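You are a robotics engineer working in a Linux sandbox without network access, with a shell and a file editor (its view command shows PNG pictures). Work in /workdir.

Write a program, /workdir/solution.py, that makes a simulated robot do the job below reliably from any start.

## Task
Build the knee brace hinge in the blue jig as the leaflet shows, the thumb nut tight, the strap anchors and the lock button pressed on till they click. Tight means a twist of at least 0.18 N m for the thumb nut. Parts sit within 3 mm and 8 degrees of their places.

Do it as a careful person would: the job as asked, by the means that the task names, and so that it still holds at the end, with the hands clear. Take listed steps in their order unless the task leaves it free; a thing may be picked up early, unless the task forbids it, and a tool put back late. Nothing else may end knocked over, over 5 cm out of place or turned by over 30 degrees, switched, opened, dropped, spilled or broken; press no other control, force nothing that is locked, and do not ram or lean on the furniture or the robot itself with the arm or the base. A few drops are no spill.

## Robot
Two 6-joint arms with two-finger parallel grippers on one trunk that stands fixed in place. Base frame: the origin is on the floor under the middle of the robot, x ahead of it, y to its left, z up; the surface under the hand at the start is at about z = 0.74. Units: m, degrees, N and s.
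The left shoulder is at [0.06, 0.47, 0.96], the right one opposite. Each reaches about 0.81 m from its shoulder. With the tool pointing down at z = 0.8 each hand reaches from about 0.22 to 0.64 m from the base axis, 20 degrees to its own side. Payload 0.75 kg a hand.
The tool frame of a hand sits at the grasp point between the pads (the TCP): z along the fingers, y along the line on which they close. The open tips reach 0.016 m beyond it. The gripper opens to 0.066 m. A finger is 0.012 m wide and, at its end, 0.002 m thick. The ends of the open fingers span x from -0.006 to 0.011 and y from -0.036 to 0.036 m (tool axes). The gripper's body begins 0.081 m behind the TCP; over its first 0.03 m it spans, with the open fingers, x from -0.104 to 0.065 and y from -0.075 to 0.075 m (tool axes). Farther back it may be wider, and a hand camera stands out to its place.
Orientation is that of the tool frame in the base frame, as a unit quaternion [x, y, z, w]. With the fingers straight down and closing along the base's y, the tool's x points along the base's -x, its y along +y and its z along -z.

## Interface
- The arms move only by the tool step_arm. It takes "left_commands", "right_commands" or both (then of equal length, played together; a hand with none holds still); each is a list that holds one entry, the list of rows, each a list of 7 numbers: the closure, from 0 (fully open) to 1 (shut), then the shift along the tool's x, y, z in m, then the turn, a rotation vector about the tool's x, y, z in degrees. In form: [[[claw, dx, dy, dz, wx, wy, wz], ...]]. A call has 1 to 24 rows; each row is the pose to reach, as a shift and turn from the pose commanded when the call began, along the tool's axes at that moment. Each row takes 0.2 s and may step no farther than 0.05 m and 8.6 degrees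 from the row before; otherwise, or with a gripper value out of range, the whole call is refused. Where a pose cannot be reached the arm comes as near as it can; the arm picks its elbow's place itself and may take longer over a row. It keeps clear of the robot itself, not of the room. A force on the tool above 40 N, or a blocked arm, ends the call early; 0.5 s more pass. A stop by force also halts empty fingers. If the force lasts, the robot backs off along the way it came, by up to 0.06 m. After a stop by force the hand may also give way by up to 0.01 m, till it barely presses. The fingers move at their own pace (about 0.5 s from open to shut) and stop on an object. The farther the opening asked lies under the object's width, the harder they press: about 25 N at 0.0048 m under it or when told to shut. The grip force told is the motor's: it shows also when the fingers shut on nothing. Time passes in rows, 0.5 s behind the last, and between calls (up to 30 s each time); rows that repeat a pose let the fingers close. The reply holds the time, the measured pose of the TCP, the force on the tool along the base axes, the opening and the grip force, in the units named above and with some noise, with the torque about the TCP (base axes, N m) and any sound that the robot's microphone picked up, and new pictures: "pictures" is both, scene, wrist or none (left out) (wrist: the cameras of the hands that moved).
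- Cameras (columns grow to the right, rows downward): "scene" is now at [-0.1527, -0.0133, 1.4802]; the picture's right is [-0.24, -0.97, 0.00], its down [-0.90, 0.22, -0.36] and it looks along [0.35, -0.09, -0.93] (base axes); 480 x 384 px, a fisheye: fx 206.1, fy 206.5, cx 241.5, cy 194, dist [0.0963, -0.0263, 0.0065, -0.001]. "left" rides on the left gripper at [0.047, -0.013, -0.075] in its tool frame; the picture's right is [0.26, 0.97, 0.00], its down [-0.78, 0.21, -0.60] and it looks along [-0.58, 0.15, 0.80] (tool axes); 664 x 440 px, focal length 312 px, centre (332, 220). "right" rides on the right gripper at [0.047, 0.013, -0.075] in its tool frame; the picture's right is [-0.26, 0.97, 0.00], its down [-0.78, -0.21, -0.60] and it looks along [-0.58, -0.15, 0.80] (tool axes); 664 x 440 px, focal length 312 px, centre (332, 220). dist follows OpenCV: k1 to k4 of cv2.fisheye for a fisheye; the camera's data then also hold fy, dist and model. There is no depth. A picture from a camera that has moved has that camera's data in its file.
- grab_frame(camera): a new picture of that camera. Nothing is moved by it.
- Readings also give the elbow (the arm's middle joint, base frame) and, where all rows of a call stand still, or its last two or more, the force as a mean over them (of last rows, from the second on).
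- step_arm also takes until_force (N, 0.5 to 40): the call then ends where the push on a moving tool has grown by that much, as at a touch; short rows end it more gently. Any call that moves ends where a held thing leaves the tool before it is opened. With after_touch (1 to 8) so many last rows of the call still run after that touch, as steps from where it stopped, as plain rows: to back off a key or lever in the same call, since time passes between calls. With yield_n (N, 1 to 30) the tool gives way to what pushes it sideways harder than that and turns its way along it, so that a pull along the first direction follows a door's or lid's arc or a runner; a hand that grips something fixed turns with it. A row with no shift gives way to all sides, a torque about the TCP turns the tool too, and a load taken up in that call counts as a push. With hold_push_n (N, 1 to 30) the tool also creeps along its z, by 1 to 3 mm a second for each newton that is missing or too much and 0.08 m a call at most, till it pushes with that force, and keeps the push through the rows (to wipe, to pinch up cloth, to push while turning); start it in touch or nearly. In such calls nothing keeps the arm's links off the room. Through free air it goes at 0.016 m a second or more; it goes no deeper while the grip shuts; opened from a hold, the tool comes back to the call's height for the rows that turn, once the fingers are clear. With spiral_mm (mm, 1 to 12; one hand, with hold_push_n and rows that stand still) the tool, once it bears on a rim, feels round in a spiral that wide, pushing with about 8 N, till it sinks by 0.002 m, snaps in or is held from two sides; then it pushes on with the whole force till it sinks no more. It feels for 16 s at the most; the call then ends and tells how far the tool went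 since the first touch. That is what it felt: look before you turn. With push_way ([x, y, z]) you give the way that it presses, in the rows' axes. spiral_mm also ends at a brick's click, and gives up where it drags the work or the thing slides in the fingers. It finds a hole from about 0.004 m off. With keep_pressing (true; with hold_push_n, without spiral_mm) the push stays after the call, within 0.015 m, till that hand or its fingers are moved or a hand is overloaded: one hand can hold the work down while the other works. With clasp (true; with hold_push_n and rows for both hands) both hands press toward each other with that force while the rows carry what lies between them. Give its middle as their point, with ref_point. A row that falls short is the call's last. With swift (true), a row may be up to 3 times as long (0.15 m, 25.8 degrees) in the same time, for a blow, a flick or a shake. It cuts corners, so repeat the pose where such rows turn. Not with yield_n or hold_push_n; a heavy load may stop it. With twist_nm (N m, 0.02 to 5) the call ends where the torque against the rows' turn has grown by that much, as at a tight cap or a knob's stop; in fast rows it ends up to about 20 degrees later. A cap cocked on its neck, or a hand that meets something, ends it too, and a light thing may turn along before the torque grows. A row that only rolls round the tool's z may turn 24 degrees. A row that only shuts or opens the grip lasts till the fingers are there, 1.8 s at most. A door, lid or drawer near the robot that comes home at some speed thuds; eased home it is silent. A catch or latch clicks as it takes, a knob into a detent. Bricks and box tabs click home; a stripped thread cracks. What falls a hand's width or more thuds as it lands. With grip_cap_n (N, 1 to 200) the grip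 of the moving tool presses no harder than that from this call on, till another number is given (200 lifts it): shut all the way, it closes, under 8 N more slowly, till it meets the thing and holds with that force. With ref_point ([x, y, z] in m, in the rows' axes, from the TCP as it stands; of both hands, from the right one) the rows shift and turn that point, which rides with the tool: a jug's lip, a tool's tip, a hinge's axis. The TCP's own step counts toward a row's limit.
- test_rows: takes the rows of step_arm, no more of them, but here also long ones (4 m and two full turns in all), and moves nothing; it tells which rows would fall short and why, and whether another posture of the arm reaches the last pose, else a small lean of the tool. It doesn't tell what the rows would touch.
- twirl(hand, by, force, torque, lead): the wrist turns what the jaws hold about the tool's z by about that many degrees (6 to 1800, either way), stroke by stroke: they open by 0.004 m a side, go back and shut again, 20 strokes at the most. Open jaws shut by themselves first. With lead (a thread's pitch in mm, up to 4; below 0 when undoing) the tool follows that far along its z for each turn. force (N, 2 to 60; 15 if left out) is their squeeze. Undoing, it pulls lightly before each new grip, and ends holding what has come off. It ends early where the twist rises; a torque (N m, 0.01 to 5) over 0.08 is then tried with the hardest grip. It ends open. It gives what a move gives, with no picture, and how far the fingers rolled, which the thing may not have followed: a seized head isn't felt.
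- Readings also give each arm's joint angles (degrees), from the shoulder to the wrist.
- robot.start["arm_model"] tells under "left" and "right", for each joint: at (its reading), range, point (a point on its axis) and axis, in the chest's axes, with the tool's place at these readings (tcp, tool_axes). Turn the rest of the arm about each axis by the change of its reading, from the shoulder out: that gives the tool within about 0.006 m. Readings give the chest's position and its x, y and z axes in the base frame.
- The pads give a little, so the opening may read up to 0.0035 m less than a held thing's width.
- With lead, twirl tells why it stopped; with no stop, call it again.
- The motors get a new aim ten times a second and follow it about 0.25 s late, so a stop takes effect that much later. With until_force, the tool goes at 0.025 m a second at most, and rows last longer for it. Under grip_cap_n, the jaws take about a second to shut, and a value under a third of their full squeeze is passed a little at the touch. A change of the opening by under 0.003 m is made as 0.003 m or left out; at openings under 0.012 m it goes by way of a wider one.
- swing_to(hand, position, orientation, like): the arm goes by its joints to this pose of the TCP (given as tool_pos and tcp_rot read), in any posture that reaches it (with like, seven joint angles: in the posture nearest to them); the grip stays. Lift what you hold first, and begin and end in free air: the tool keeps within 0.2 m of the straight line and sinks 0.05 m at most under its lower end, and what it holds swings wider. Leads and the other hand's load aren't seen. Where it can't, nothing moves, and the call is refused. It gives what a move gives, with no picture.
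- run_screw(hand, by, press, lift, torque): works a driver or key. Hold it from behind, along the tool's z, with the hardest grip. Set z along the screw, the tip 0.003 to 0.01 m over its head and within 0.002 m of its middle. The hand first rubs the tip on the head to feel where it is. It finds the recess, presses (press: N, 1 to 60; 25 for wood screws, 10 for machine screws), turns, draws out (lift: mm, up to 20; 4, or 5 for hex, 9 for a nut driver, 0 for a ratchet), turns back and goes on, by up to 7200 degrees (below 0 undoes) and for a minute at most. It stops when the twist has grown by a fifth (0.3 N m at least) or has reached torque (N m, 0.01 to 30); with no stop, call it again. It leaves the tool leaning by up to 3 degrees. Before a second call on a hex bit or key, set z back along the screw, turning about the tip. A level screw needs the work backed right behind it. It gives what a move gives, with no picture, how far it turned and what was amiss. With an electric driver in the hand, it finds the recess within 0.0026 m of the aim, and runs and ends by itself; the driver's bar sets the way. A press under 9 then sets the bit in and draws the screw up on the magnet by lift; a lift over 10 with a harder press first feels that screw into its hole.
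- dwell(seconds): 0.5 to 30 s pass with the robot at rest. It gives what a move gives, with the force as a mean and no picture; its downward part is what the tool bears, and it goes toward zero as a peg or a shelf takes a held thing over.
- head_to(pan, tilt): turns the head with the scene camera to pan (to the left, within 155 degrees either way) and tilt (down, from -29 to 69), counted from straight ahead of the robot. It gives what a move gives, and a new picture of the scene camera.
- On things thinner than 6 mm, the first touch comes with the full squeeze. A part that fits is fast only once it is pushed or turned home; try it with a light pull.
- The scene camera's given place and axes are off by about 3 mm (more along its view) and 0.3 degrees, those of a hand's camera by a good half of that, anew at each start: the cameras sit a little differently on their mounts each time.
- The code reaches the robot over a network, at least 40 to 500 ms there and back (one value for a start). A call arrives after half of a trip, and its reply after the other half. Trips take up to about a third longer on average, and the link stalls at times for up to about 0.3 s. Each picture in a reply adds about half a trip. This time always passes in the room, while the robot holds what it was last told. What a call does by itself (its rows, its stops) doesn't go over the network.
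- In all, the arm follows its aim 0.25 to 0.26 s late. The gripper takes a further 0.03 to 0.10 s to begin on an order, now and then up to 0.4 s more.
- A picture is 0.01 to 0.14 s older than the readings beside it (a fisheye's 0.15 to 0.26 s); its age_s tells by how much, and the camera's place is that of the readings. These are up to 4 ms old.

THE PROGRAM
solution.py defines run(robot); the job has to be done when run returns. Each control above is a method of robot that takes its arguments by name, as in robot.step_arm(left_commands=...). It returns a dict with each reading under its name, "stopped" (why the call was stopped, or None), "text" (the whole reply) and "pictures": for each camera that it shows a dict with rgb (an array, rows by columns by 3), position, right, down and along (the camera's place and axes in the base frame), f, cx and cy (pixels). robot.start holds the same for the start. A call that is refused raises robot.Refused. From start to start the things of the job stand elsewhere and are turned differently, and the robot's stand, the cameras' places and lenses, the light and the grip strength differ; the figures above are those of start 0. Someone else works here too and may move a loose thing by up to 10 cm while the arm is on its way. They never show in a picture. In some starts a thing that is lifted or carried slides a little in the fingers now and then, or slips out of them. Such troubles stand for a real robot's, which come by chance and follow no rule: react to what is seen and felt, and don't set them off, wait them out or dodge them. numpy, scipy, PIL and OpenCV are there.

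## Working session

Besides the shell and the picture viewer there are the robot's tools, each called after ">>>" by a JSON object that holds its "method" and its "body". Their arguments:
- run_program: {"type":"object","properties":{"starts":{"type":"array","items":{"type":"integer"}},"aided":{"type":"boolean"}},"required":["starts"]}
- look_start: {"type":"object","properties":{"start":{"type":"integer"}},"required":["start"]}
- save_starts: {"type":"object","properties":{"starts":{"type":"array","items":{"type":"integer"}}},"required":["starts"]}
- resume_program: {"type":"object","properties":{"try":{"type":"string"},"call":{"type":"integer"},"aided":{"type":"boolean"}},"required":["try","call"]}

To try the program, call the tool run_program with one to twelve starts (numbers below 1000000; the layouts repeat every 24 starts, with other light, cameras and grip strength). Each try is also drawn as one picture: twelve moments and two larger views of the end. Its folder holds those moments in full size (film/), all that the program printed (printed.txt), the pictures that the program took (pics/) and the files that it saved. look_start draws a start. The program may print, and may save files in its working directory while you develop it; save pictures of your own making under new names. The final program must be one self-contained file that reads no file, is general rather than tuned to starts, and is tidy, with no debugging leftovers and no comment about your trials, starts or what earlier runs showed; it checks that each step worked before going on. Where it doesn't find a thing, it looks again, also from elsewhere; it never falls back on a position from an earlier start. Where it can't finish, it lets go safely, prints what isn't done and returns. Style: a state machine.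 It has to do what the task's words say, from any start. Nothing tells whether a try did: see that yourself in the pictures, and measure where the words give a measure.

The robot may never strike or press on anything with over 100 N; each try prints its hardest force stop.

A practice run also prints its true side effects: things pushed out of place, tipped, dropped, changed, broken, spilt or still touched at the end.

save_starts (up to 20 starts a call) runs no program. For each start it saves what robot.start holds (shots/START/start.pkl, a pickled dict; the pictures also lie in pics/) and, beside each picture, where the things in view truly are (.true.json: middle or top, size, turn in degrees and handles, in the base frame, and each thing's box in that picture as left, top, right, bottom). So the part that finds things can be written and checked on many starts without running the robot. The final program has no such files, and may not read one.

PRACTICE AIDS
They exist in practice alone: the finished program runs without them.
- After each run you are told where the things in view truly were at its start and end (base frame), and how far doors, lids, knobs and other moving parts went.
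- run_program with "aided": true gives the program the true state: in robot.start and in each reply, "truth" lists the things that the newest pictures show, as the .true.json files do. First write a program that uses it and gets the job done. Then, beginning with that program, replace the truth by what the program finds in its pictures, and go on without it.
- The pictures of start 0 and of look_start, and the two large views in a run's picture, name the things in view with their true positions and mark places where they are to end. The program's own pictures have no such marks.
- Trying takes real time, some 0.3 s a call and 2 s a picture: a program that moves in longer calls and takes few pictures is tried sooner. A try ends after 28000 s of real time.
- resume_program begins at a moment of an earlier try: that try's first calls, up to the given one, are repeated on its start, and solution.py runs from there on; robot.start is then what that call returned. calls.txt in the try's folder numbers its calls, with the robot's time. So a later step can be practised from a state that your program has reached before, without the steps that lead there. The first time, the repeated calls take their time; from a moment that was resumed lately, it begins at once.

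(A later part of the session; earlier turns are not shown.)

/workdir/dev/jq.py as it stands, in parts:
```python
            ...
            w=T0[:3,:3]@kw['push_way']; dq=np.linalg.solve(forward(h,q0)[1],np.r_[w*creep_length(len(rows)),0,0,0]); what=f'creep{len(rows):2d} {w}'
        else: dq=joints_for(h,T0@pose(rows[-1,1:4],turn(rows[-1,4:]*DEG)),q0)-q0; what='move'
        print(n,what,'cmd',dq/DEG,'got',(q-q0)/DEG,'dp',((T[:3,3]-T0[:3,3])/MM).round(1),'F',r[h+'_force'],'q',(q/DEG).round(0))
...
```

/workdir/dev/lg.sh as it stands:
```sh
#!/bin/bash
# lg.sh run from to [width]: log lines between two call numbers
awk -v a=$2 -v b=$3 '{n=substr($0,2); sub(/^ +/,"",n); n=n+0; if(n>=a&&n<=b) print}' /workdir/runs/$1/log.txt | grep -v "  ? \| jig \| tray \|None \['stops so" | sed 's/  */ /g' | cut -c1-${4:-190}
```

```bash
cd /workdir; python3 dev/brief.py 025_start3; cat runs/025_start3/printed.txt; grep -n "press\|clicked\|heal\| ! " runs/025_start3/log.txt | cut -c1-220 | head -70
```

```text
# 025_start3
14 1142s @725 | nut R t47 d0.0 hGhE sits[-0. -0. -0.1] t0.1 y0.0
15  192s @751 | button R t19 d0.0 relay hhG SET_DOWN@764h | button L t35 d0.0 hGhEhhEhEhEhEhEhE sits[-0.3 -0. -0.4] t0.1 y1.1 PRESS@869h !step_arm None ['heard: snap']@877 clicked False height -3.6
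16   53s @881 | anchor L t15 d0.0 hGhE sits[-0.2 -0.2 -0.2] t0.1 y0.2 PRESS@906h !step_arm None ['heard: snap']@915 clicked False height -1.8
17   74s @918 | anchor L t23 d0.0 hGhhE sits[-0.1 0. -0.2] t0.1 y0.1 PRESS@946h !step_arm None ['heard: snap']@955 clicked False height -1.4h clicked False height -1.5
18   64s @970 | anchor R t31 d0.0 hGhhE sits[-0.2 -0.2 -0.2] t0.1 y3.6 PRESS@999h !step_arm None ['heard: snap']@1008 clicked False height -1.7
19   56s @1012 | anchor R t19 d0.0 hGhE sits[-0.5 0. -0.3] t0.1 y1.2 PRESS@1038h !step_arm None ['heard: snap']@1049 clicked False height -1.9
20    5s @1052 WITHDRAW@1052 REPORT@1053
The hinge is built.
placed 20 t 1586.5 calls 1053 cpu 17
60:[764 1165.6]     heal right [ 2.5 -0.9  4.3 -0.  -1.  -0. ]
202:[869 1315.0] == press step 15 cpu 11 at 03:22:58
210:[877 1328.9]     ! step_arm None ['heard: snap']
211:[877 1328.9]   pressed left 31: miss [ 1.8  0.3 -2.9] [-0.4 -5.2 -0.6] F [-6.  1. 25.] open 13.3
212:[878 1330.7]     heal left [ -5.    4.9 -23.6  -0.7  -0.9   0.2]
213:[880 1333.8]     heal left [-4.7  4.  -7.9  0.9  0.7 -0.2]
216:[881 1333.8] clicked False height -3.6
253:[906 1369.0] == press step 16 cpu 12 at 03:25:53
262:[915 1383.4]     ! step_arm None ['heard: snap']
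263:[915 1383.4]   pressed left 15: miss [ 0.3  0.6 -2.1] [ 0.2 -4.6 -0.3] F [-6. -1. 31.] open 13.3
266:[918 1386.8] clicked False height -1.8
309:[946 1426.6] == press step 17 cpu 14 at 03:28:43
318:[955 1441.3]     ! step_arm None ['heard: snap']
319:[955 1441.3]   pressed left 23: miss [ 1.5 -0.5 -2.4] [-0.5 -5.1 -0.3] F [-7. -0. 28.] open 12.9
320:[956 1443.1]     heal left [ -7.5   5.3 -24.4  -0.6  -0.7   0. ]
323:[958 1444.8] clicked False height -1.4
332:[967 1457.7]   pressed left 23: miss [ 2.   0.1 -1.3] [-0.2 -4.8 -0.1] F [-8. -0. 31.] open 13.3
335:[970 1461.2] clicked False height -1.5
376:[999 1505.5] == press step 18 cpu 15 at 03:32:45
385:[1008 1520.3]     ! step_arm None ['heard: snap']
386:[1008 1520.3]   pressed right 27: miss [ 0.6 -0.1 -1.9] [ 0.1 -5.1  0.2] F [-8. -1. 27.] open 12.6
389:[1012 1525.1] clicked False height -1.7
427:[1038 1561.8] == press step 19 cpu 17 at 03:35:31
438:[1049 1578.1]     ! step_arm None ['heard: snap']
439:[1049 1578.1]   pressed right 15: miss [ 1.  -0.6 -2. ] [ 0.1 -4.8 -0.3] F [-6.  1. 30.] open 12.6
440:[1051 1581.4]     heal right [-4.5 -2.7 -4.5  0.  -0.1 -0.1]
443:[1052 1581.4] clicked False height -1.9
```

View /workdir/runs/025_start3/film.png

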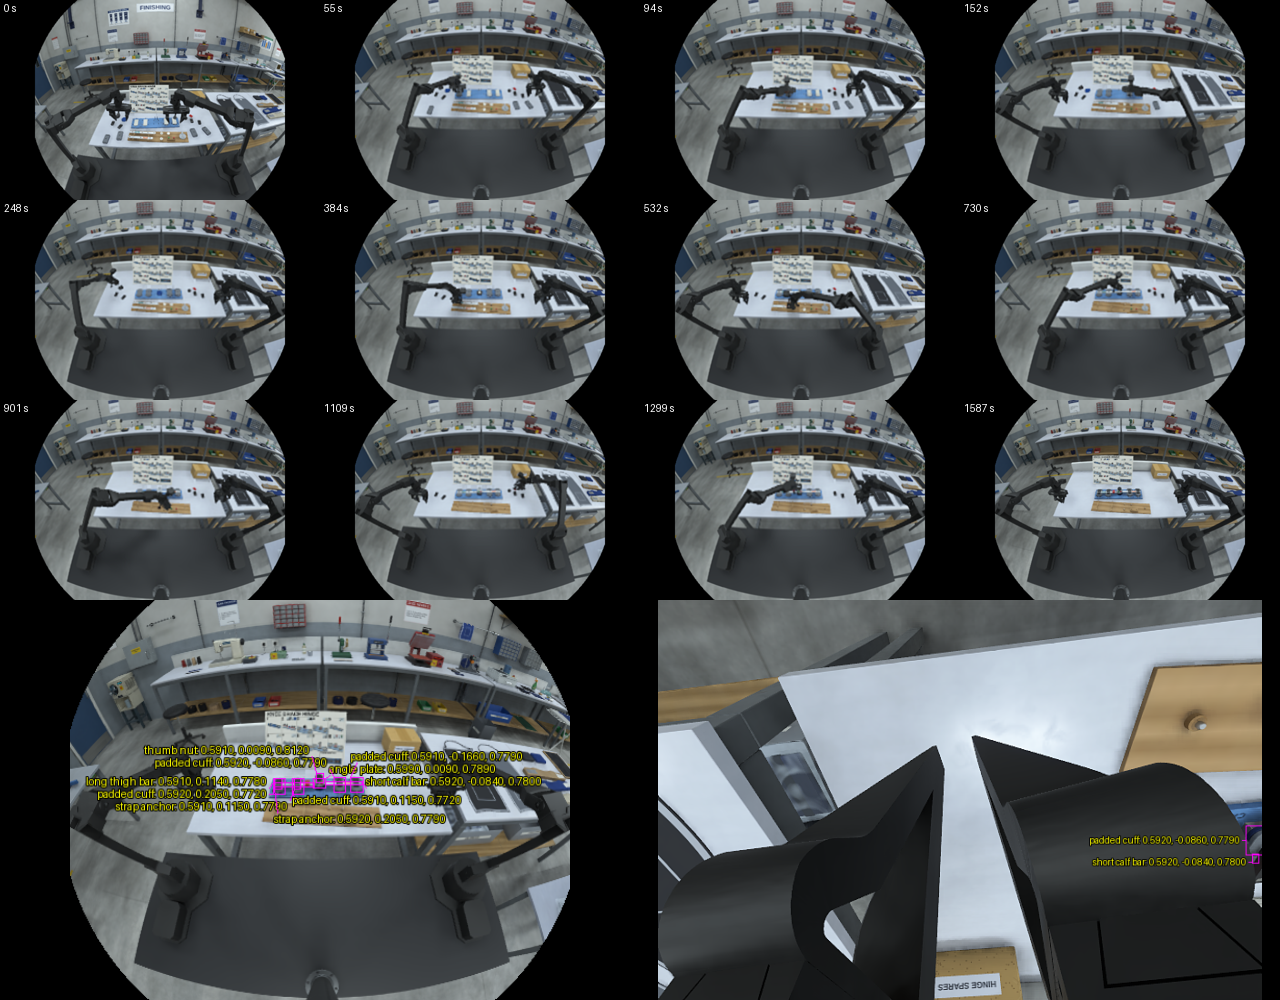

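```bash
cd /workdir; dev/lg.sh 025_start3 751 882 215 | grep -v "glide"
```

```text
[751 1142.2] right nut 0.93 n82 d [-0. -0.1 -0.2 -0.2 -0.1 1.5] s 1 | seen [595.4 15.2 800.1] true [0.593, 0.01] foot 0.8 yaw -81.0 tilt 0
[751 1142.2] right hub 0.00 n0 d [0. 0. 0. 0. 0. 0.] s 0 | seen [595.4 15.3 762. ] true [0.601, 0.01] foot 0.762 yaw -90.0 tilt 0
[751 1142.2] right plate 0.60 n43 d [-0. -0.4 -0.1 0. -0.1 0.1] s 1 | seen [596. 15. 785.2] true [0.601, 0.009] foot 0.785 yaw -90.0 tilt 0
[751 1142.2] sits nut [-0. -0. -0.1] tilt 0.1 turned 0.0
[751 1142.2] == next_step step 14 cpu 3 at 03:14:40
[751 1142.2] == choose step 15 cpu 3 at 03:14:40
[751 1142.2] plan button right cost 1.9 tilt 19 drop 0.0 relay True width 22 skew 0
[751 1142.2] == pick step 15 cpu 6 at 03:14:43
[753 1150.4] right button 0.83 n57 d [ 0.8 -0.4 0.1 -0. 0. -0.3] s 1 | seen [ 671.7 -349.1 740.1] true [0.665, -0.355] foot 0.74 yaw -51.0 tilt 0
[754 1153.3] hover: miss [-0.4 1.5 10.2] [-0.1 -0.1 0.2] F [-4. 2. 0.] open 34.0
[755 1153.3] right button 0.86 n84 d [ 1.1 0.5 -1. -0. -0.1 -0.1] s 3 | seen [ 672.4 -348.4 738.9] true [0.665, -0.355] foot 0.74 yaw -51.0 tilt 0
[760 1160.1] hover: miss [-0.7 1.7 9.6] [0. 0.1 0.1] F [-3. 3. 0.] open 34.0
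[762 1162.5] grasp: miss [-0.4 0. 0.8] [ 0.1 0.2 -0. ] F [-3. 3. 0.] open 34.0
[763 1163.8] opening 20.7 of 22
[764 1165.6] heal right [ 2.5 -0.9 4.3 -0. -1. -0. ]
[764 1165.6] == set_down step 15 cpu 6 at 03:15:25
[766 1170.8] right button 0.80 n63 d [-0.2 0.1 -1.4 0.8 -0.1 0.2] s 5 | seen [428.9 11.2 776.2] true [0.428, 0.008] foot 0.776 yaw -20.0 tilt 1
[767 1173.3] hover: miss [-0.3 -0.2 8.3] [ 0.9 0.2 -0.1] F [1. 0. 0.] open 20.7
[770 1176.5] sink 2.4: miss [0.2 0.3 1.9] [ 0.8 0.1 -0. ] F [ 1. -0. 1.] open 20.7
[771 1177.5] sink 1.9: miss [0.3 0.4 1.4] [ 0.8 0.1 -0. ] F [-1. 0. 3.] open 20.7
[773 1181.0] == choose step 15 cpu 6 at 03:16:01
[773 1181.0] plan button left cost 5.4 tilt 35 drop 0.0 relay False width 22 skew 0
[773 1181.0] == pick step 15 cpu 6 at 03:16:01
[776 1191.9] left button 0.86 n62 d [-0.5 1.4 0.1 -0. -0. -0.4] s 0 | seen [431.7 12.8 747.3] true [0.431, 0.009] foot 0.748 yaw -19.0 tilt 0
[777 1194.9] hover: miss [-2.3 -0.7 9.3] [ 0.2 -0. 0. ] F [-2. -2. 1.] open 33.7
[778 1194.9] left button 0.80 n75 d [ 0.2 -0.1 0.1 -0. 0. 0. ] s 1 | seen [431.9 12.6 747.4] true [0.431, 0.009] foot 0.748 yaw -19.0 tilt 0
[782 1199.6] grasp: miss [0.1 0.2 0. ] [0.3 0.1 0.1] F [-2. -4. 1.] open 33.7
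[783 1201.0] opening 20.7 of 22
[784 1202.7] == place step 15 cpu 7 at 03:16:39
[787 1211.3] left thigh bar 0.68 n89 d [-0.1 0.3 -0.2 0. 0.1 0.3] s 6 | seen [596.1 15. 771.1] true [0.592, 0.113] foot 0.771 yaw -90.0 tilt 0
[787 1211.3] left button 0.97 n72 d [-0.8 0.1 0.5 0.5 0.1 0.1] s 2 | seen [565.7 69.4 807. ] true [0.564, 0.064] foot 0.807 yaw 90.0 tilt 0
[788 1214.0] hover: miss [-2.5 0.9 12.4] [ 0.1 0.2 -0.2] F [-4. 3. 0.] open 20.7
[789 1214.0] left thigh bar 0.74 n123 d [-0. -0.3 -0.3 0.1 0.2 0.2] s 3 | seen [596. 14.6 771. ] true [0.592, 0.113] foot 0.771 yaw -90.0 tilt 0
[789 1214.0] left button 0.92 n70 d [-0.6 0. 0.3 0.3 0.1 0.4] s 1 | seen [592.5 70.6 794.5] true [0.591, 0.066] foot 0.794 yaw 90.0 tilt 1
[794 1220.2] sink 8.4: miss [ 1. -0.8 5.8] [-0.2 0. -0.4] F [-6. 4. 4.] open 20.7
[795 1221.3] sink 5.8: miss [ 1. -1. 5.7] [-0.1 -0. -0.3] F [-5. 4. 4.] open 20.7
[796 1222.5] sink 5.7: miss [ 1. -1.1 5.6] [-0.1 0. -0.5] F [-6. 4. 4.] open 20.7
[797 1222.5] left button 0.88 n65 d [-0.9 -0.2 0.5 0.1 -0. -0. ] s 1 | seen [595.1 68.4 779.3] true [0.595, 0.064] foot 0.778 yaw 90.0 tilt 1
[797 1222.5] entered 0 at 6.1 tilt 0.1: miss [-0. -1.3 6.1] [-0. -0.1 -0.4] F [-6. 4. 4.] open 20.7
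[800 1227.2] left thigh bar 0.68 n91 d [ 0.5 -0.2 0.2 -0. 0.1 -0.1] s 2 | seen [596.5 14.5 771.4] true [0.594, 0.113] foot 0.771 yaw -90.0 tilt 0
[800 1227.2] left button 0.91 n70 d [ 0.2 0.1 -0.1 0.4 0.2 0.3] s 0 | seen [564.6 67.5 804.4] true [0.564, 0.063] foot 0.804 yaw 90.0 tilt 1
[801 1230.0] hover: miss [-1.9 -1.1 11.9] [ 0. -0. -0.2] F [-2. 3. 0.] open 20.7
[802 1230.0] left thigh bar 0.73 n124 d [ 0.1 -0.3 -0.2 0.1 0.1 0.2] s 1 | seen [596.6 14.3 771.1] true [0.594, 0.113] foot 0.771 yaw -90.0 tilt 0
[802 1230.0] left button 0.85 n62 d [-0.6 -0.1 0.2 -0.3 0.2 -0.2] s 1 | seen [592.8 68.2 793.9] true [0.593, 0.063] foot 0.793 yaw 89.0 tilt 1
[805 1235.0] hover: miss [-2.3 0.6 9.5] [ 0.1 -0.2 0.1] F [-4. 3. 1.] open 20.7
[808 1238.7] sink 8.8: miss [ 0.7 -1.2 6.7] [ 0. -0.2 -0. ] F [-6. 4. 5.] open 20.7
[809 1239.8] sink 6.7: miss [ 0.7 -1.3 6.6] [ 0. -0.2 -0. ] F [-8. 5. 5.] open 20.7
[810 1239.8] left button 0.80 n59 d [ 0.9 0.2 0.1 0.7 -2.9 0.3] s 3 | seen [596.8 68. 779.8] true [0.595, 0.063] foot 0.779 yaw 90.0 tilt 1
[810 1239.8] entered 0 at 6.7 tilt 3.0: miss [ 1.3 -1.4 6.7] [ 0.5 -2.9 0.2] F [-8. 5. 5.] open 20.7
[813 1244.5] left thigh bar 0.73 n91 d [ 0.1 0. 0.1 -0. 0.1 -0. ] s 0 | seen [596.7 14.4 771.4] true [0.594, 0.113] foot 0.771 yaw -90.0 tilt 0
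[813 1244.5] left button 0.88 n66 d [ 0.1 0.1 -0.3 0.5 1.5 0.1] s 1 | seen [564.2 68.4 803.8] true [0.563, 0.063] foot 0.803 yaw 89.0 tilt 3
[814 1247.3] hover: miss [-3.7 0.4 10.8] [ 0.1 0.2 -0.1] F [-4. 3. 1.] open 20.7
[815 1247.3] left thigh bar 0.74 n121 d [ 0. -0. -0.2 -0. 0.1 -0. ] s 0 | seen [596.7 14.4 771.1] true [0.594, 0.113] foot 0.771 yaw -90.0 tilt 0
[815 1247.3] left button 0.87 n65 d [-0.8 -0.1 0.2 -0.3 1. 0.3] s 3 | seen [589.7 69.6 792.8] true [0.589, 0.065] foot 0.791 yaw 90.0 tilt 2
[820 1253.5] sink 8.1: miss [ 1.4 -0.6 6.1] [ 0. 0.4 -0.1] F [-9. 7. 6.] open 20.7
[821 1254.7] sink 6.1: miss [ 1.4 -0.7 5.9] [ 0. 0.4 -0.1] F [-8. 5. 3.] open 20.7
[822 1254.7] left button 0.85 n64 d [-0.8 -0.1 0.3 -0.1 0.7 0.3] s 1 | seen [594.5 68.2 779.2] true [0.595, 0.063] foot 0.777 yaw 89.0 tilt 2
[822 1254.7] entered 0 at 6.0 tilt 1.1: miss [ 0.4 -1.2 6. ] [-0.2 1.1 0.2] F [-8. 5. 3.] open 20.7
[825 1259.3] left thigh bar 0.69 n94 d [ 0.1 0.1 -0. -0. 0.1 -0.1] s 0 | seen [596.7 14.5 771.2] true [0.594, 0.113] foot 0.771 yaw -90.0 tilt 0
[825 1259.3] left button 0.87 n65 d [ 0.6 0. -0.2 -0.4 -0.1 -0.2] s 0 | seen [564.7 68.8 802.9] true [0.564, 0.064] foot 0.802 yaw 89.0 tilt 1
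[826 1262.2] hover: miss [-3.1 1.2 10.4] [ 0. 0.2 -0.2] F [-5. 4. 2.] open 20.7
[827 1262.2] left thigh bar 0.72 n126 d [ 0. -0.2 -0.2 0.1 0. 0.1] s 1 | seen [596.7 14.2 771.1] true [0.594, 0.113] foot 0.771 yaw -90.0 tilt 0
[827 1262.2] left button 0.83 n62 d [-0.4 0. 0.2 0.4 -0. 0.1] s 1 | seen [593.8 70.5 792.3] true [0.594, 0.065] foot 0.791 yaw 89.0 tilt 1
[831 1267.3] sink 9.2: miss [ 2.1 -1.3 8.1] [-0.1 -0.4 -0.6] F [-4. 3. 5.] open 20.7
[832 1268.7] sink 8.1: miss [ 2.3 -1.4 8.1] [-0.1 -0.4 -0.6] F [-5. 4. 4.] open 20.7
[833 1268.7] left button 0.83 n60 d [ 1. 0.1 -0.5 -0.3 0.3 -0.1] s 1 | seen [600.7 68.1 780.8] true [0.599, 0.063] foot 0.78 yaw 89.0 tilt 1
[833 1268.7] entered 0 at 7.8 tilt 0.3: miss [ 3.1 -1.2 7.8] [-0.3 -0.1 -0.6] F [-5. 4. 4.] open 20.7
[836 1273.4] left thigh bar 0.69 n93 d [ 0. 0.1 0. -0.1 0. -0.1] s 0 | seen [596.7 14.4 771.3] true [0.594, 0.113] foot 0.771 yaw -90.0 tilt 0
[836 1273.4] left button 0.86 n66 d [-0.7 -0.1 0.2 -0. -0.1 -0.2] s 1 | seen [564.8 68. 805.1] true [0.564, 0.063] foot 0.805 yaw 89.0 tilt 1
[837 1276.3] hover: miss [-2.8 1.2 9.3] [ 0.4 0.4 -0.5] F [-4. 4. 1.] open 20.7
[838 1276.3] left thigh bar 0.74 n126 d [ 0.2 -0.1 -0.2 0.1 0. 0.1] s 0 | seen [596.9 14.2 771. ] true [0.594, 0.113] foot 0.771 yaw -90.0 tilt 0
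[838 1276.3] left button 0.85 n64 d [-0.3 0. 0.2 -0. 0.2 0.2] s 0 | seen [592.6 71.7 791.2] true [0.592, 0.067] foot 0.79 yaw 89.0 tilt 1
[842 1281.5] sink 7.9: miss [ 2.3 -2.1 8.3] [-0.1 -0.1 -0.6] F [-2. 3. 4.] open 20.7
[843 1282.9] sink 8.3: miss [ 2.4 -2.1 8.2] [-0.1 -0.2 -0.6] F [-3. 2. 4.] open 20.7
[844 1282.9] left button 0.89 n67 d [ 0.7 0.1 -0.2 -0.1 -0. -0.2] s 1 | seen [599. 68.6 781. ] true [0.598, 0.063] foot 0.78 yaw 89.0 tilt 1
[844 1282.9] entered 0 at 8.0 tilt 0.3: miss [ 3. -2.1 8. ] [-0.2 -0.2 -0.8] F [-3. 2. 4.] open 20.7
[847 1287.5] left thigh bar 0.67 n91 d [ 0.1 0.2 0.1 -0. 0.1 -0. ] s 0 | seen [596.8 14.4 771.3] true [0.594, 0.113] foot 0.771 yaw -90.0 tilt 0
[847 1287.5] left button 0.87 n66 d [-0.5 -0.1 0.1 -0. -0. -0. ] s 0 | seen [565.6 70.2 807.6] true [0.565, 0.065] foot 0.807 yaw 89.0 tilt 1
[848 1290.2] hover: miss [-2.6 1.5 9.8] [ 0.3 0.5 -0.1] F [-4. 3. 1.] open 20.7
[849 1290.2] left thigh bar 0.73 n126 d [-0. -0.2 -0.2 0.1 -0. 0.1] s 1 | seen [596.8 14.2 771. ] true [0.594, 0.113] foot 0.771 yaw -90.0 tilt 0
[849 1290.2] left button 0.85 n62 d [-0.3 0. 0.2 0.1 -0.3 0.1] s 1 | seen [593. 69.3 791.9] true [0.593, 0.064] foot 0.791 yaw 89.0 tilt 1
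[853 1295.5] sink 7.8: miss [-0. -0.4 7.4] [ 0.3 -0. -0.3] F [-8. 5. 6.] open 20.7
[854 1296.8] sink 7.4: miss [ 0.2 -0.8 7.3] [ 0.3 -0. -0.3] F [-7. 6. 5.] open 20.7
[855 1296.8] left button 0.77 n56 d [ 1.1 0.1 0.1 0.4 -3.2 -0. ] s 4 | seen [597. 67.3 780.4] true [0.596, 0.062] foot 0.779 yaw 89.0 tilt 1
[855 1296.8] entered 0 at 7.4 tilt 3.1: miss [ 1. -0.6 7.4] [ 0.6 -3. -0.3] F [-7. 6. 5.] open 20.7
[858 1301.0] left thigh bar 0.74 n94 d [-0. 0.3 0.1 -0. 0. -0.1] s 0 | seen [596.7 14.6 771.3] true [0.594, 0.113] foot 0.771 yaw -90.0 tilt 0
[858 1301.0] left button 0.86 n65 d [-1.1 -0. -0. 0.3 2.8 0.7] s 3 | seen [565.1 67. 801.5] true [0.565, 0.062] foot 0.799 yaw 89.0 tilt 4
[859 1303.9] hover: miss [ 0.2 -2.4 10.5] [0.2 0.1 0.1] F [-0. 0. 2.] open 20.7
[860 1303.9] left thigh bar 0.73 n123 d [-0. -0.2 -0.2 0.1 -0. 0.1] s 1 | seen [596.8 14.2 771.1] true [0.594, 0.113] foot 0.771 yaw -90.0 tilt 0
[860 1303.9] left button 0.83 n58 d [-0.3 -0.1 0.1 -1. 0.7 -0.8] s 2 | seen [592.8 66.7 792.2] true [0.593, 0.062] foot 0.791 yaw 89.0 tilt 2
[864 1309.2] sink 8.9: miss [0.4 0.5 0.8] [-0.5 0.4 -0.6] F [ 0. -0. 1.] open 20.7
[865 1309.2] left button 0.88 n63 d [-0.4 -0. 0.1 0.2 0.6 0.5] s 0 | seen [593.1 69.8 774.1] true [0.593, 0.065] foot 0.773 yaw 89.0 tilt 2
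[865 1309.2] entered 0 at 1.0 tilt 1.0: miss [0.2 0.6 1. ] [-0.4 0.9 -0.2] F [ 0. -0. 1.] open 20.7
[865 1309.2] == release step 15 cpu 11 at 03:22:34
[867 1312.4] == check step 15 cpu 11 at 03:22:45
[869 1315.0] left button 0.93 n61 d [-0.8 -0.5 -0.5 0. -0.2 -1.4] s 4 | seen [595.2 68.9 772.6] true [0.593, 0.064] foot 0.773 yaw 89.0 tilt 0
[869 1315.0] left thigh bar 0.71 n92 d [ 0. -0.1 -0.1 0. -0. -0.2] s 1 | seen [596.1 13.9 771.1] true [0.593, 0.112] foot 0.771 yaw -90.0 tilt 0
[869 1315.0] sits button [-0.3 -0. -0.4] tilt 0.1 turned 1.1
[869 1315.0] == press step 15 cpu 11 at 03:22:58
[871 1319.3] left button 0.80 n68 d [ 0.1 -0.2 -0.4 -0. -0.1 -0.4] s 1 | seen [595.5 68.7 772.2] true [0.593, 0.064] foot 0.773 yaw 89.0 tilt 0
[872 1322.0] hover: miss [3.1 1.7 9.4] [-0.1 -0.3 -0. ] F [0. 1. 1.] open 13.3
[875 1325.3] sink 1.8: miss [0.3 0.6 1.8] [-0.1 -0.3 -0.2] F [-0. -0. 2.] open 13.3
[876 1326.3] sink 1.8: miss [0.2 0.5 1.6] [-0.1 -0.3 -0.2] F [-1. -0. 3.] open 13.3
[877 1328.9] ! step_arm None ['heard: snap']
[877 1328.9] pressed left 31: miss [ 1.8 0.3 -2.9] [-0.4 -5.2 -0.6] F [-6. 1. 25.] open 13.3
[878 1330.7] heal left [ -5. 4.9 -23.6 -0.7 -0.9 0.2]
[880 1333.8] heal left [-4.7 4. -7.9 0.9 0.7 -0.2]
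[881 1333.8] left button 0.77 n61 d [-0.4 0.6 -2.9 0.1 -0.4 -0.2] s 7 | seen [594.9 69.4 769.6] true [0.591, 0.065] foot 0.772 yaw 88.0 tilt 0
[881 1333.8] clicked False height -3.6
[881 1333.8] == next_step step 15 cpu 11 at 03:24:16
[881 1333.8] == choose step 16 cpu 11 at 03:24:16
[881 1333.8] plan anchor left cost 2.3 tilt 15 drop 0.0 relay False width 28 skew 0
[881 1333.8] == pick step 16 cpu 11 at 03:24:16
```

```bash
cd /workdir; dev/lg.sh 025_start3 786 866 215 | grep  "glide\|hover\|sink" | cut -c1-90; cat dev/jq.py; sed -i 's/q=joints_for(h,T,np.delete.*$/q=joints_for(h,T)/; s/turn(rows\[-1,4:\]\*DEG)),q0)/turn(rows[-1,4:]*DEG)))/' dev/jq.py; python3 dev/jq.py 025_start3 787 866
```

```text
[788 1214.0] hover: miss [-2.5 0.9 12.4] [ 0.1 0.2 -0.2] F [-4. 3. 0.] open 20.7
[790 1215.7] glide: miss [-1.3 -0.2 8. ] [-0. 0.1 -0.3] F [-3. 4. 0.] open 20.7
[791 1216.9] glide: miss [-0.8 0.3 3.2] [ 0.1 0.2 -0.4] F [-5. 4. 1.] open 20.7
[792 1217.9] glide: miss [-0.8 0.1 1.5] [ 0.1 0.2 -0.4] F [-3. 3. 0.] open 20.7
[793 1218.8] glide: miss [ 0.2 -0.4 -0.1] [-0. 0.2 -0.4] F [-3. 4. 0.] open 20.7
[794 1220.2] sink 8.4: miss [ 1. -0.8 5.8] [-0.2 0. -0.4] F [-6. 4. 4.] open 20.7
[795 1221.3] sink 5.8: miss [ 1. -1. 5.7] [-0.1 -0. -0.3] F [-5. 4. 4.] open 20.7
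[796 1222.5] sink 5.7: miss [ 1. -1.1 5.6] [-0.1 0. -0.5] F [-6. 4. 4.] open 20.7
[801 1230.0] hover: miss [-1.9 -1.1 11.9] [ 0. -0. -0.2] F [-2. 3. 0.] open 20.7
[803 1231.7] glide: miss [-2.5 0. 5.9] [-0.1 0.3 -0.7] F [-3. 3. 1.] open 20.7
[804 1232.8] glide: miss [-1.4 0.8 0.9] [ 0. 0.4 -0.5] F [-4. 2. 0.] open 20.7
[805 1235.0] hover: miss [-2.3 0.6 9.5] [ 0.1 -0.2 0.1] F [-4. 3. 1.] open 20.7
[806 1236.2] glide: miss [-2.5 1. 4.1] [ 0.3 0. -0.1] F [-3. 4. 0.] open 20.7
[807 1237.3] glide: miss [-0.1 -0.5 0.3] [ 0.1 -0.1 0. ] F [-4. 3. 1.] open 20.7
[808 1238.7] sink 8.8: miss [ 0.7 -1.2 6.7] [ 0. -0.2 -0. ] F [-6. 4. 5.] open 20.7
[809 1239.8] sink 6.7: miss [ 0.7 -1.3 6.6] [ 0. -0.2 -0. ] F [-8. 5. 5.] open 20.7
[814 1247.3] hover: miss [-3.7 0.4 10.8] [ 0.1 0.2 -0.1] F [-4. 3. 1.] open 20.7
[816 1249.1] glide: miss [-1.9 1.3 6.3] [0.1 0.7 0.1] F [-4. 4. 1.] open 20.7
[817 1250.3] glide: miss [-0.3 0.2 2.6] [-0. 0.8 0.1] F [-4. 4. 1.] open 20.7
[818 1251.2] glide: miss [-0.3 0.2 1.1] [0.1 0.8 0.1] F [-4. 3. 0.] open 20.7
[819 1252.2] glide: miss [ 0.2 -0.1 -0.4] [0.1 0.8 0.1] F [-3. 4. 0.] open 20.7
[820 1253.5] sink 8.1: miss [ 1.4 -0.6 6.1] [ 0. 0.4 -0.1] F [-9. 7. 6.] open 20.7
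[821 1254.7] sink 6.1: miss [ 1.4 -0.7 5.9] [ 0. 0.4 -0.1] F [-8. 5. 3.] open 20.7
[826 1262.2] hover: miss [-3.1 1.2 10.4] [ 0. 0.2 -0.2] F [-5. 4. 2.] open 20.7
[828 1263.8] glide: miss [-1.6 0.5 6.6] [ 0.2 0.2 -0.1] F [-4. 4. 1.] open 20.7
[829 1265.0] glide: miss [-0.6 0.5 2. ] [ 0.2 0.2 -0.3] F [-4. 4. 2.] open 20.7
[830 1266.0] glide: miss [0. 0.1 0.7] [ 0.1 0.2 -0.2] F [-4. 4. 1.] open 20.7
[831 1267.3] sink 9.2: miss [ 2.1 -1.3 8.1] [-0.1 -0.4 -0.6] F [-4. 3. 5.] open 20.7
[832 1268.7] sink 8.1: miss [ 2.3 -1.4 8.1] [-0.1 -0.4 -0.6] F [-5. 4. 4.] open 20.7
[837 1276.3] hover: miss [-2.8 1.2 9.3] [ 0.4 0.4 -0.5] F [-4. 4. 1.] open 20.7
[839 1278.0] glide: miss [-1.6 -0.1 5.4] [ 0.2 0.4 -0.4] F [-4. 3. 0.] open 20.7
[840 1279.2] glide: miss [-0.7 -0.1 0.9] [ 0.3 0.5 -0.4] F [-3. 2. 0.] open 20.7
[841 1280.2] glide: miss [ 0.3 -0.5 -0.6] [ 0.1 0.4 -0.3] F [-5. 4. 2.] open 20.7
[842 1281.5] sink 7.9: miss [ 2.3 -2.1 8.3] [-0.1 -0.1 -0.6] F [-2. 3. 4.] open 20.7
[843 1282.9] sink 8.3: miss [ 2.4 -2.1 8.2] [-0.1 -0.2 -0.6] F [-3. 2. 4.] open 20.7
[848 1290.2] hover: miss [-2.6 1.5 9.8] [ 0.3 0.5 -0.1] F [-4. 3. 1.] open 20.7
[850 1292.0] glide: miss [-1.1 0.4 5.7] [ 0.3 0.1 -0.2] F [-4. 4. 1.] open 20.7
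[851 1293.2] glide: miss [-1.1 0.3 1.7] [ 0.3 0.1 -0.3] F [-4. 4. 1.] open 20.7
[852 1294.1] glide: miss [-0.3 -0.1 -0.7] [ 0.2 0.1 -0.3] F [-4. 4. 0.] open 20.7
[853 1295.5] sink 7.8: miss [-0. -0.4 7.4] [ 0.3 -0. -0.3] F [-8. 5. 6.] open 20.7
[854 1296.8] sink 7.4: miss [ 0.2 -0.8 7.3] [ 0.3 -0. -0.3] F [-7. 6. 5.] open 20.7
[859 1303.9] hover: miss [ 0.2 -2.4 10.5] [0.2 0.1 0.1] F [-0. 0. 2.] open 20.7
[861 1305.7] glide: miss [ 0.2 -2. 6.6] [-0.5 0.4 -0.6] F [ 1. -1. -0.] open 20.7
[862 1306.8] glide: miss [0.7 0. 2. ] [-0.5 0.4 -0.6] F [ 1. -1. 1.] open 20.7
[863 1307.8] glide: miss [0.3 0.5 0.4] [-0.5 0.4 -0.5] F [ 1. -1. 1.] open 20.7
[864 1309.2] sink 8.9: miss [0.4 0.5 0.8] [-0.5 0.4 -0.6] F [ 0. -0. 1.] open 20.7
"""jq.py run from to : commanded and measured joint steps"""
exec(open('/workdir/dev/lib.py').read())
import pickle
np.set_printoptions(suppress=True,linewidth=200,precision=2)
C=pickle.load(open(f'/workdir/runs/{sys.argv[1]}/calls.pkl','rb')); a,b=int(sys.argv[2]),int(sys.argv[3]); last={}
for n,name,kw,r in C:
    if name!='step_arm': continue
    h='left' if 'left_commands' in kw else 'right'
    T=pose(r[h+'_tool_pos'],Rotation.from_quat(r[h+'_tcp_rot']).as_matrix()); q=joints_for(h,T,np.delete(r[h+'_joint angles'],2)*DEG+JOINT_ZERO)
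    if a<=n<=b and h in last:
        T0,q0=last[h]; rows=np.array(kw[h+'_commands'][0])
        if 'hold_push_n' in kw:
            w=T0[:3,:3]@kw['push_way']; dq=np.linalg.solve(forward(h,q0)[1],np.r_[w*creep_length(len(rows)),0,0,0]); what=f'creep{len(rows):2d} {w}'
        else: dq=joints_for(h,T0@pose(rows[-1,1:4],turn(rows[-1,4:]*DEG)),q0)-q0; what='move'
        print(n,what,'cmd',dq/DEG,'got',(q-q0)/DEG,'dp',((T[:3,3]-T0[:3,3])/MM).round(1),'F',r[h+'_force'],'q',(q/DEG).round(0))
    last[h]=T,q
788 move cmd [-2.64  6.29 -9.66  2.25  1.73 -4.86] got [ -2.09   6.38 -10.22   2.73   2.4   -4.88] dp [ 27.6   0.9 -12.7] F [-4.3, 3.3, 0.5] q [ 43.  70.  35. -28.  51.  58.]
790 creep 2 [ 0.21 -0.06 -0.98] cmd [-0.05  0.67 -0.45 -0.06 -0.22  0.08] got [-0.03  0.77 -0.57 -0.08 -0.37  0.02] dp [ 1.3 -1.  -4.7] F [-3.1, 4.1, 0.5] q [ 43.  71.  35. -28.  51.  58.]
791 creep 2 [ 0.15  0.05 -0.99] cmd [-0.06  0.52 -0.14 -0.12 -0.37  0.16] got [-0.11  0.5  -0.09  0.03 -0.38 -0.07] dp [ 0.6  0.5 -4.8] F [-4.6, 3.7, 1.0] q [ 43.  72.  35. -28.  50.  58.]
792 creep 1 [ 0.36 -0.13 -0.92] cmd [-0.02  0.32 -0.34  0.02  0.01 -0.04] got [ 0.01  0.2  -0.07 -0.06 -0.11  0.1 ] dp [ 0.  -0.2 -1.7] F [-3.0, 3.3, 0.3] q [ 43.  72.  35. -28.  50.  58.]
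793 creep 1 [ 0.37 -0.03 -0.93] cmd [-0.04  0.29 -0.28  0.01 -0.02 -0.04] got [-0.07  0.43 -0.55  0.15 -0.02 -0.16] dp [ 1.1 -0.5 -1.6] F [-3.3, 4.1, 0.3] q [ 43.  72.  34. -28.  50.  58.]
794 creep 3 [-0.03  0.02 -1.  ] cmd [ 0.    0.65  0.25 -0.35 -0.79  0.54] got [-0.    0.31 -0.03 -0.3  -0.44  0.44] dp [ 0.7 -0.3 -2.6] F [-6.2, 3.8, 4.1] q [ 43.  73.  34. -28.  50.  58.]
795 creep 2 [-0.02  0.02 -1.  ] cmd [ 0.    0.4   0.12 -0.2  -0.45  0.32] got [ 0.04  0.14 -0.26 -0.05  0.22 -0.01] dp [ 0.  -0.2 -0.1] F [-5.4, 4.1, 4.1] q [ 43.  73.  34. -28.  50.  58.]
796 creep 2 [-0.02  0.02 -1.  ] cmd [-0.    0.39  0.12 -0.2  -0.45  0.32] got [-0.03 -0.08  0.18  0.07 -0.22 -0.11] dp [ 0.  -0.1 -0.1] F [-5.8, 4.1, 4.0] q [ 43.  73.  34. -28.  50.  58.]
798 move cmd [ 0.19 -3.44 -0.91  1.47  2.03 -1.99] got [ 0.04 -1.68 -0.3   0.39  1.07 -0.8 ] dp [ 1.5 -1.8 19.8] F [3.0, -3.3, -1.5] q [ 43.  71.  34. -28.  51.  58.]
799 move cmd [ 2.4  -6.59 12.54 -2.99 -3.11  6.27] got [ 2.27 -6.6  11.68 -2.63 -2.5   5.52] dp [-33.    0.8   5.7] F [3.1, -4.5, -1.5] q [ 46.  64.  45. -30.  48.  63.]
801 move cmd [ -2.63   7.67 -10.14   2.06   1.12  -5.11] got [-2.21  6.01 -9.64  2.47  1.41 -4.94] dp [ 29.3   0.7 -10.8] F [-2.2, 3.3, 0.4] q [ 43.  70.  36. -28.  50.  58.]
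803 creep 2 [ 0.2   0.12 -0.97] cmd [-0.1   0.49 -0.08 -0.11 -0.4   0.13] got [-0.12  0.49  0.17  0.04 -0.46 -0.14] dp [ 0.   1.1 -6.3] F [-3.0, 2.6, 0.9] q [ 43.  71.  36. -28.  49.  58.]
804 creep 2 [ 0.35  0.01 -0.94] cmd [-0.11  0.74 -0.63  0.   -0.15 -0.06] got [-0.11  0.72 -0.49 -0.02 -0.07  0.08] dp [ 1.1  0.7 -5. ] F [-4.4, 2.3, 0.1] q [ 43.  72.  35. -28.  49.  58.]
805 move cmd [ 0.29 -0.84  0.2  -0.17  0.98  0.83] got [ 0.31 -1.01  0.54 -0.88  0.56  1.13] dp [-1.2 -0.2  8.5] F [-3.8, 3.1, 1.1] q [ 43.  71.  36. -29.  50.  59.]
806 creep 2 [ 0.24 -0.04 -0.97] cmd [-0.06  0.69 -0.49 -0.05 -0.2   0.06] got [-0.06  0.52 -0.06  0.06 -0.28 -0.16] dp [-0.1  0.4 -5.4] F [-3.5, 3.6, 0.5] q [ 43.  71.  36. -28.  49.  59.]
807 creep 2 [ 0.35 -0.1  -0.93] cmd [-0.07  0.86 -0.87  0.04 -0.02 -0.09] got [-0.05  1.12 -1.45  0.08  0.14 -0.08] dp [ 2.4 -1.5 -3.8] F [-4.2, 3.2, 0.8] q [ 43.  72.  34. -28.  50.  59.]
808 creep 3 [-0.02  0.03 -1.  ] cmd [-0.    0.65  0.25 -0.36 -0.79  0.55] got [-0.02  0.39 -0.31 -0.07 -0.22  0.09] dp [ 0.8 -0.6 -2.1] F [-5.7, 4.1, 5.2] q [ 43.  73.  34. -28.  49.  59.]
809 creep 2 [-0.02  0.03 -1.  ] cmd [-0.    0.39  0.13 -0.21 -0.46  0.32] got [ 0.01  0.03 -0.04  0.    0.01  0.  ] dp [ 0.  -0.1 -0.1] F [-7.6, 4.9, 5.1] q [ 43.  73.  34. -28.  49.  59.]
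811 move cmd [ 0.34 -3.06 -0.65  0.82  1.8  -1.54] got [ 0.08 -1.03 -0.21  0.73  1.22 -0.95] dp [-1.1 -0.8 11.1] F [0.2, 0.3, -1.1] q [ 43.  72.  34. -28.  51.  58.]
812 move cmd [ 1.6  -6.62 10.35  2.09 -0.97  1.47] got [ 1.36 -7.03 10.25  1.65 -1.31  1.31] dp [-31.1   1.2  13.6] F [4.2, -3.7, -1.8] q [ 45.  65.  44. -26.  49.  59.]
814 move cmd [-2.25  6.99 -8.39 -0.02  0.07 -2.74] got [-1.75  5.18 -7.49  0.43  0.28 -2.32] dp [ 26.3   1.2 -11.4] F [-4.0, 3.1, 0.7] q [ 43.  70.  36. -26.  50.  57.]
816 creep 2 [ 0.38 -0.01 -0.92] cmd [-0.12  0.78 -0.7   0.03 -0.11 -0.09] got [-0.21  0.84 -0.72 -0.03 -0.1  -0.15] dp [ 2.4  1.  -4.8] F [-4.1, 4.4, 1.3] q [ 43.  71.  36. -26.  50.  57.]
817 creep 2 [ 0.25 -0.17 -0.95] cmd [-0.02  0.83 -0.78 -0.01 -0.05 -0.  ] got [-0.06  0.88 -1.03  0.16  0.01 -0.17] dp [ 1.7 -1.1 -3.7] F [-4.3, 3.5, 1.1] q [ 43.  72.  35. -26.  50.  57.]
818 creep 1 [ 0.11 -0.08 -0.99] cmd [-0.    0.22 -0.12 -0.04 -0.09  0.05] got [ 0.03  0.22 -0.15 -0.12  0.04  0.09] dp [ 0.   0.  -1.5] F [-3.7, 3.4, 0.2] q [ 43.  72.  35. -26.  50.  57.]
819 creep 1 [ 0.11 -0.1  -0.99] cmd [ 0.    0.22 -0.13 -0.03 -0.08  0.05] got [-0.01  0.32 -0.35  0.02  0.02 -0.03] dp [ 0.5 -0.3 -1.5] F [-3.5, 3.9, 0.0] q [ 43.  72.  34. -26.  50.  57.]
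820 creep 3 [-0.03  0.03 -1.  ] cmd [-0.    0.64  0.27 -0.33 -0.82  0.51] got [-0.02  0.27 -0.01 -0.31 -0.56  0.08] dp [ 1.1 -0.5 -2. ] F [-9.3, 6.5, 5.9] q [ 43.  72.  34. -26.  49.  57.]
821 creep 2 [-0.02  0.02 -1.  ] cmd [-0.    0.39  0.13 -0.2  -0.47  0.3 ] got [ 0.01  0.04 -0.04 -0.    0.    0.01] dp [ 0.  -0.1 -0.2] F [-7.7, 4.5, 3.3] q [ 43.  72.  34. -26.  49.  57.]
823 move cmd [ 0.21 -3.25 -0.73  0.91  1.99 -1.52] got [ 0.06 -1.45 -0.27  0.42  1.96 -0.67] dp [-0.7  0.9 15.7] F [-0.4, 0.2, -1.9] q [ 43.  71.  34. -26.  51.  56.]
824 move cmd [ 2.63 -7.33 13.92 -4.5  -4.5   7.08] got [ 2.25 -7.56 13.74 -4.28 -5.39  6.39] dp [-31.2   0.1   8.3] F [3.9, -2.6, -1.2] q [ 45.  63.  48. -30.  46.  63.]
826 move cmd [ -2.63   8.83 -12.71   2.73   3.35  -6.05] got [ -2.15   6.79 -11.36   2.9    3.37  -5.55] dp [ 30.2   1.  -10.9] F [-5.5, 3.5, 1.6] q [ 43.  70.  36. -27.  49.  57.]
828 creep 2 [ 0.31 -0.11 -0.94] cmd [-0.06  0.82 -0.77  0.01 -0.07 -0.04] got [-0.05  0.97 -1.12  0.06  0.14 -0.03] dp [ 1.8 -0.8 -4.1] F [-4.4, 4.1, 0.8] q [ 43.  71.  35. -27.  49.  57.]
829 creep 2 [ 0.21 -0.06 -0.98] cmd [-0.05  0.69 -0.49 -0.06 -0.2   0.07] got [-0.08  0.63 -0.36 -0.05 -0.31 -0.05] dp [ 1.   0.  -4.6] F [-4.4, 3.6, 1.5] q [ 43.  72.  35. -27.  49.  57.]
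830 creep 1 [ 0.28 -0.23 -0.93] cmd [-0.    0.32 -0.36  0.01  0.03 -0.02] got [-0.04  0.3  -0.37  0.1  -0.02  0.03] dp [ 0.7 -0.4 -1.2] F [-4.2, 4.2, 1.0] q [ 43.  72.  34. -27.  49.  57.]
831 creep 3 [-0.03  0.02 -1.  ] cmd [ 0.    0.65  0.24 -0.35 -0.79  0.54] got [ 0.    0.31 -0.15 -0.5  -0.74  0.11] dp [ 1.9 -1.3 -1.1] F [-4.0, 3.1, 4.7] q [ 43.  72.  34. -27.  48.  57.]
832 creep 3 [-0.02  0.02 -1.  ] cmd [-0.    0.69  0.17 -0.35 -0.76  0.53] got [-0.01  0.07 -0.14  0.03  0.06 -0.05] dp [ 0.2 -0.1  0. ] F [-4.8, 3.6, 3.9] q [ 43.  72.  34. -27.  48.  57.]
834 move cmd [ 0.14 -3.27 -0.22  0.87  0.96 -1.28] got [-0.01 -0.67 -0.77  0.51  1.59 -0.68] dp [ 0.4  0.4 10.3] F [0.5, 0.4, -1.8] q [ 43.  72.  33. -27.  50.  56.]
835 move cmd [ 2.68 -7.49 13.22 -3.35 -2.62  6.68] got [ 2.61 -8.37 14.01 -3.89 -3.71  6.84] dp [-36.3   0.1  13.5] F [3.4, -3.6, -2.1] q [ 45.  63.  47. -31.  46.  63.]
837 move cmd [ -2.64   7.72 -10.27   2.45   1.95  -5.16] got [ -2.38   6.48 -10.32   3.38   2.72  -5.9 ] dp [ 29.    3.2 -14. ] F [-4.2, 3.8, 1.3] q [ 43.  70.  37. -27.  49.  57.]
839 creep 2 [ 0.31 -0.09 -0.95] cmd [-0.07  0.79 -0.72 -0.   -0.1  -0.03] got [ 0.01  0.91 -0.95 -0.11 -0.02  0.07] dp [ 1.5 -1.2 -4.2] F [-4.3, 2.9, 0.4] q [ 43.  71.  36. -27.  49.  57.]
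840 creep 2 [ 0.24  0.05 -0.97] cmd [-0.09  0.62 -0.36 -0.07 -0.28  0.06] got [-0.09  0.69 -0.54  0.11 -0.11 -0.09] dp [ 1.   0.  -4.4] F [-3.2, 2.4, 0.4] q [ 43.  72.  36. -27.  49.  57.]
841 creep 1 [ 0.29  0.05 -0.96] cmd [-0.04  0.23 -0.16 -0.01 -0.08  0.  ] got [-0.04  0.33 -0.31 -0.06 -0.16  0.15] dp [ 1.  -0.3 -1.5] F [-4.9, 3.6, 1.8] q [ 43.  72.  35. -27.  48.  58.]
842 creep 3 [-0.03  0.02 -1.  ] cmd [ 0.    0.65  0.24 -0.36 -0.79  0.55] got [-0.02  0.17 -0.22 -0.24 -0.57  0.  ] dp [ 1.8 -1.5  0.4] F [-2.4, 2.7, 4.1] q [ 43.  72.  35. -28.  48.  58.]
843 creep 3 [-0.02  0.02 -1.  ] cmd [-0.    0.68  0.18 -0.36 -0.77  0.54] got [ 0.02 -0.02  0.1  -0.17 -0.12  0.15] dp [ 0.1  0.  -0.1] F [-2.7, 1.6, 4.0] q [ 43.  72.  35. -28.  48.  58.]
845 move cmd [ 0.24 -2.79 -0.94  0.96  1.3  -1.53] got [ 0.01 -0.56 -0.84  0.3   0.9  -0.51] dp [ 1.8 -1.5 10.7] F [2.9, -2.8, -1.9] q [ 43.  71.  34. -27.  49.  57.]
846 move cmd [ 2.62 -7.57 12.77 -3.09 -1.96  6.49] got [ 2.29 -8.18 12.85 -2.96 -2.01  5.91] dp [-35.    3.5  15.7] F [4.1, -3.8, -1.5] q [ 45.  63.  47. -30.  47.  63.]
848 move cmd [ -2.41   8.87 -12.25   2.51   2.62  -5.48] got [ -1.95   7.47 -11.8    3.15   3.28  -5.55] dp [ 28.3  -1.5 -16.1] F [-4.0, 3.4, 0.7] q [ 43.  71.  35. -27.  50.  58.]
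850 creep 2 [ 0.26 -0.13 -0.96] cmd [-0.04  0.79 -0.71 -0.01 -0.09  0.01] got [-0.01  0.94 -0.95 -0.11 -0.06  0.06] dp [ 1.6 -1.  -4.5] F [-4.2, 4.1, 0.8] q [ 43.  72.  34. -27.  50.  58.]
851 creep 2 [ 0.16 -0.05 -0.99] cmd [-0.03  0.63 -0.37 -0.09 -0.25  0.12] got [-0.    0.37  0.05 -0.14 -0.4   0.13] dp [ 0.  -0.1 -4. ] F [-3.7, 4.3, 1.0] q [ 43.  72.  34. -28.  49.  58.]
852 creep 1 [ 0.44 -0.08 -0.9 ] cmd [-0.04  0.32 -0.36  0.03  0.02 -0.07] got [-0.06  0.43 -0.41  0.1  -0.14 -0.07] dp [ 0.9 -0.4 -2.3] F [-4.5, 3.7, 0.4] q [ 43.  72.  34. -27.  49.  58.]
853 creep 3 [-0.03  0.03 -1.  ] cmd [ 0.    0.65  0.25 -0.36 -0.8   0.55] got [ 0.06  0.17 -0.2  -0.25  0.06  0.18] dp [ 0.2 -0.3 -0.5] F [-7.7, 4.9, 5.6] q [ 43.  73.  34. -28.  49.  58.]
854 creep 3 [-0.03  0.03 -1.  ] cmd [-0.    0.65  0.24 -0.36 -0.79  0.55] got [ 0.02  0.15 -0.27  0.04  0.12 -0.06] dp [ 0.2 -0.4 -0.1] F [-6.7, 5.6, 5.0] q [ 43.  73.  34. -28.  49.  58.]
856 move cmd [ 0.28 -2.82 -1.18  1.14  2.37 -1.55] got [-0.   -1.14 -0.36  0.48  1.89 -0.75] dp [-0.5  1.6 12.8] F [-0.5, 0.7, -1.6] q [ 43.  72.  33. -27.  51.  57.]
857 move cmd [ 1.65 -6.05  9.9   2.02 -0.88  2.2 ] got [ 1.28 -6.15  9.48  2.16 -1.85  1.46] dp [-29.5  -1.6   8.7] F [4.5, -3.3, -1.0] q [ 44.  66.  43. -25.  49.  58.]
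859 move cmd [-2.04  6.9  -7.15 -1.49 -0.81 -1.57] got [-1.39  5.27 -7.64 -1.31  0.   -1.61] dp [27.5 -0.1 -9.4] F [-0.3, 0.2, 1.7] q [ 43.  71.  35. -26.  50.  57.]
861 creep 2 [-0.01  0.28 -0.96] cmd [-0.09  0.11  0.66 -0.25 -0.73  0.34] got [-0.07  0.13  0.59 -0.26 -0.85  0.27] dp [ 0.2  0.6 -4. ] F [0.8, -1.3, -0.1] q [ 43.  71.  36. -27.  49.  57.]
862 creep 2 [-0.04  0.31 -0.95] cmd [-0.09  0.06  0.74 -0.27 -0.76  0.38] got [-0.19  0.09  0.71 -0.23 -0.8   0.27] dp [ 0.5  2.1 -4.5] F [1.5, -0.8, 1.4] q [ 43.  71.  36. -27.  48.  57.]
863 creep 1 [-0.19  0.19 -0.96] cmd [-0.    0.02  0.28 -0.12 -0.26  0.18] got [-0.   -0.02  0.35 -0.17 -0.28  0.33] dp [-0.4  0.5 -1.6] F [0.6, -1.2, 0.9] q [ 43.  71.  37. -27.  48.  58.]
864 creep 3 [-0.01  0.02 -1.  ] cmd [-0.    0.69  0.17 -0.36 -0.77  0.53] got [-0.02  0.79  0.03 -0.31 -0.77  0.36] dp [ 0.1  0.  -8.1] F [0.4, -0.3, 1.4] q [ 43.  72.  37. -27.  47.  58.]
866 move cmd [0. 0. 0. 0. 0. 0.] got [-0.03  0.14 -0.13 -0.26  0.06  0.34] dp [ 0.7  0.7 -0.6] F [-0.2, 0.1, 0.4] q [ 43.  72.  37. -28.  47.  58.]
```

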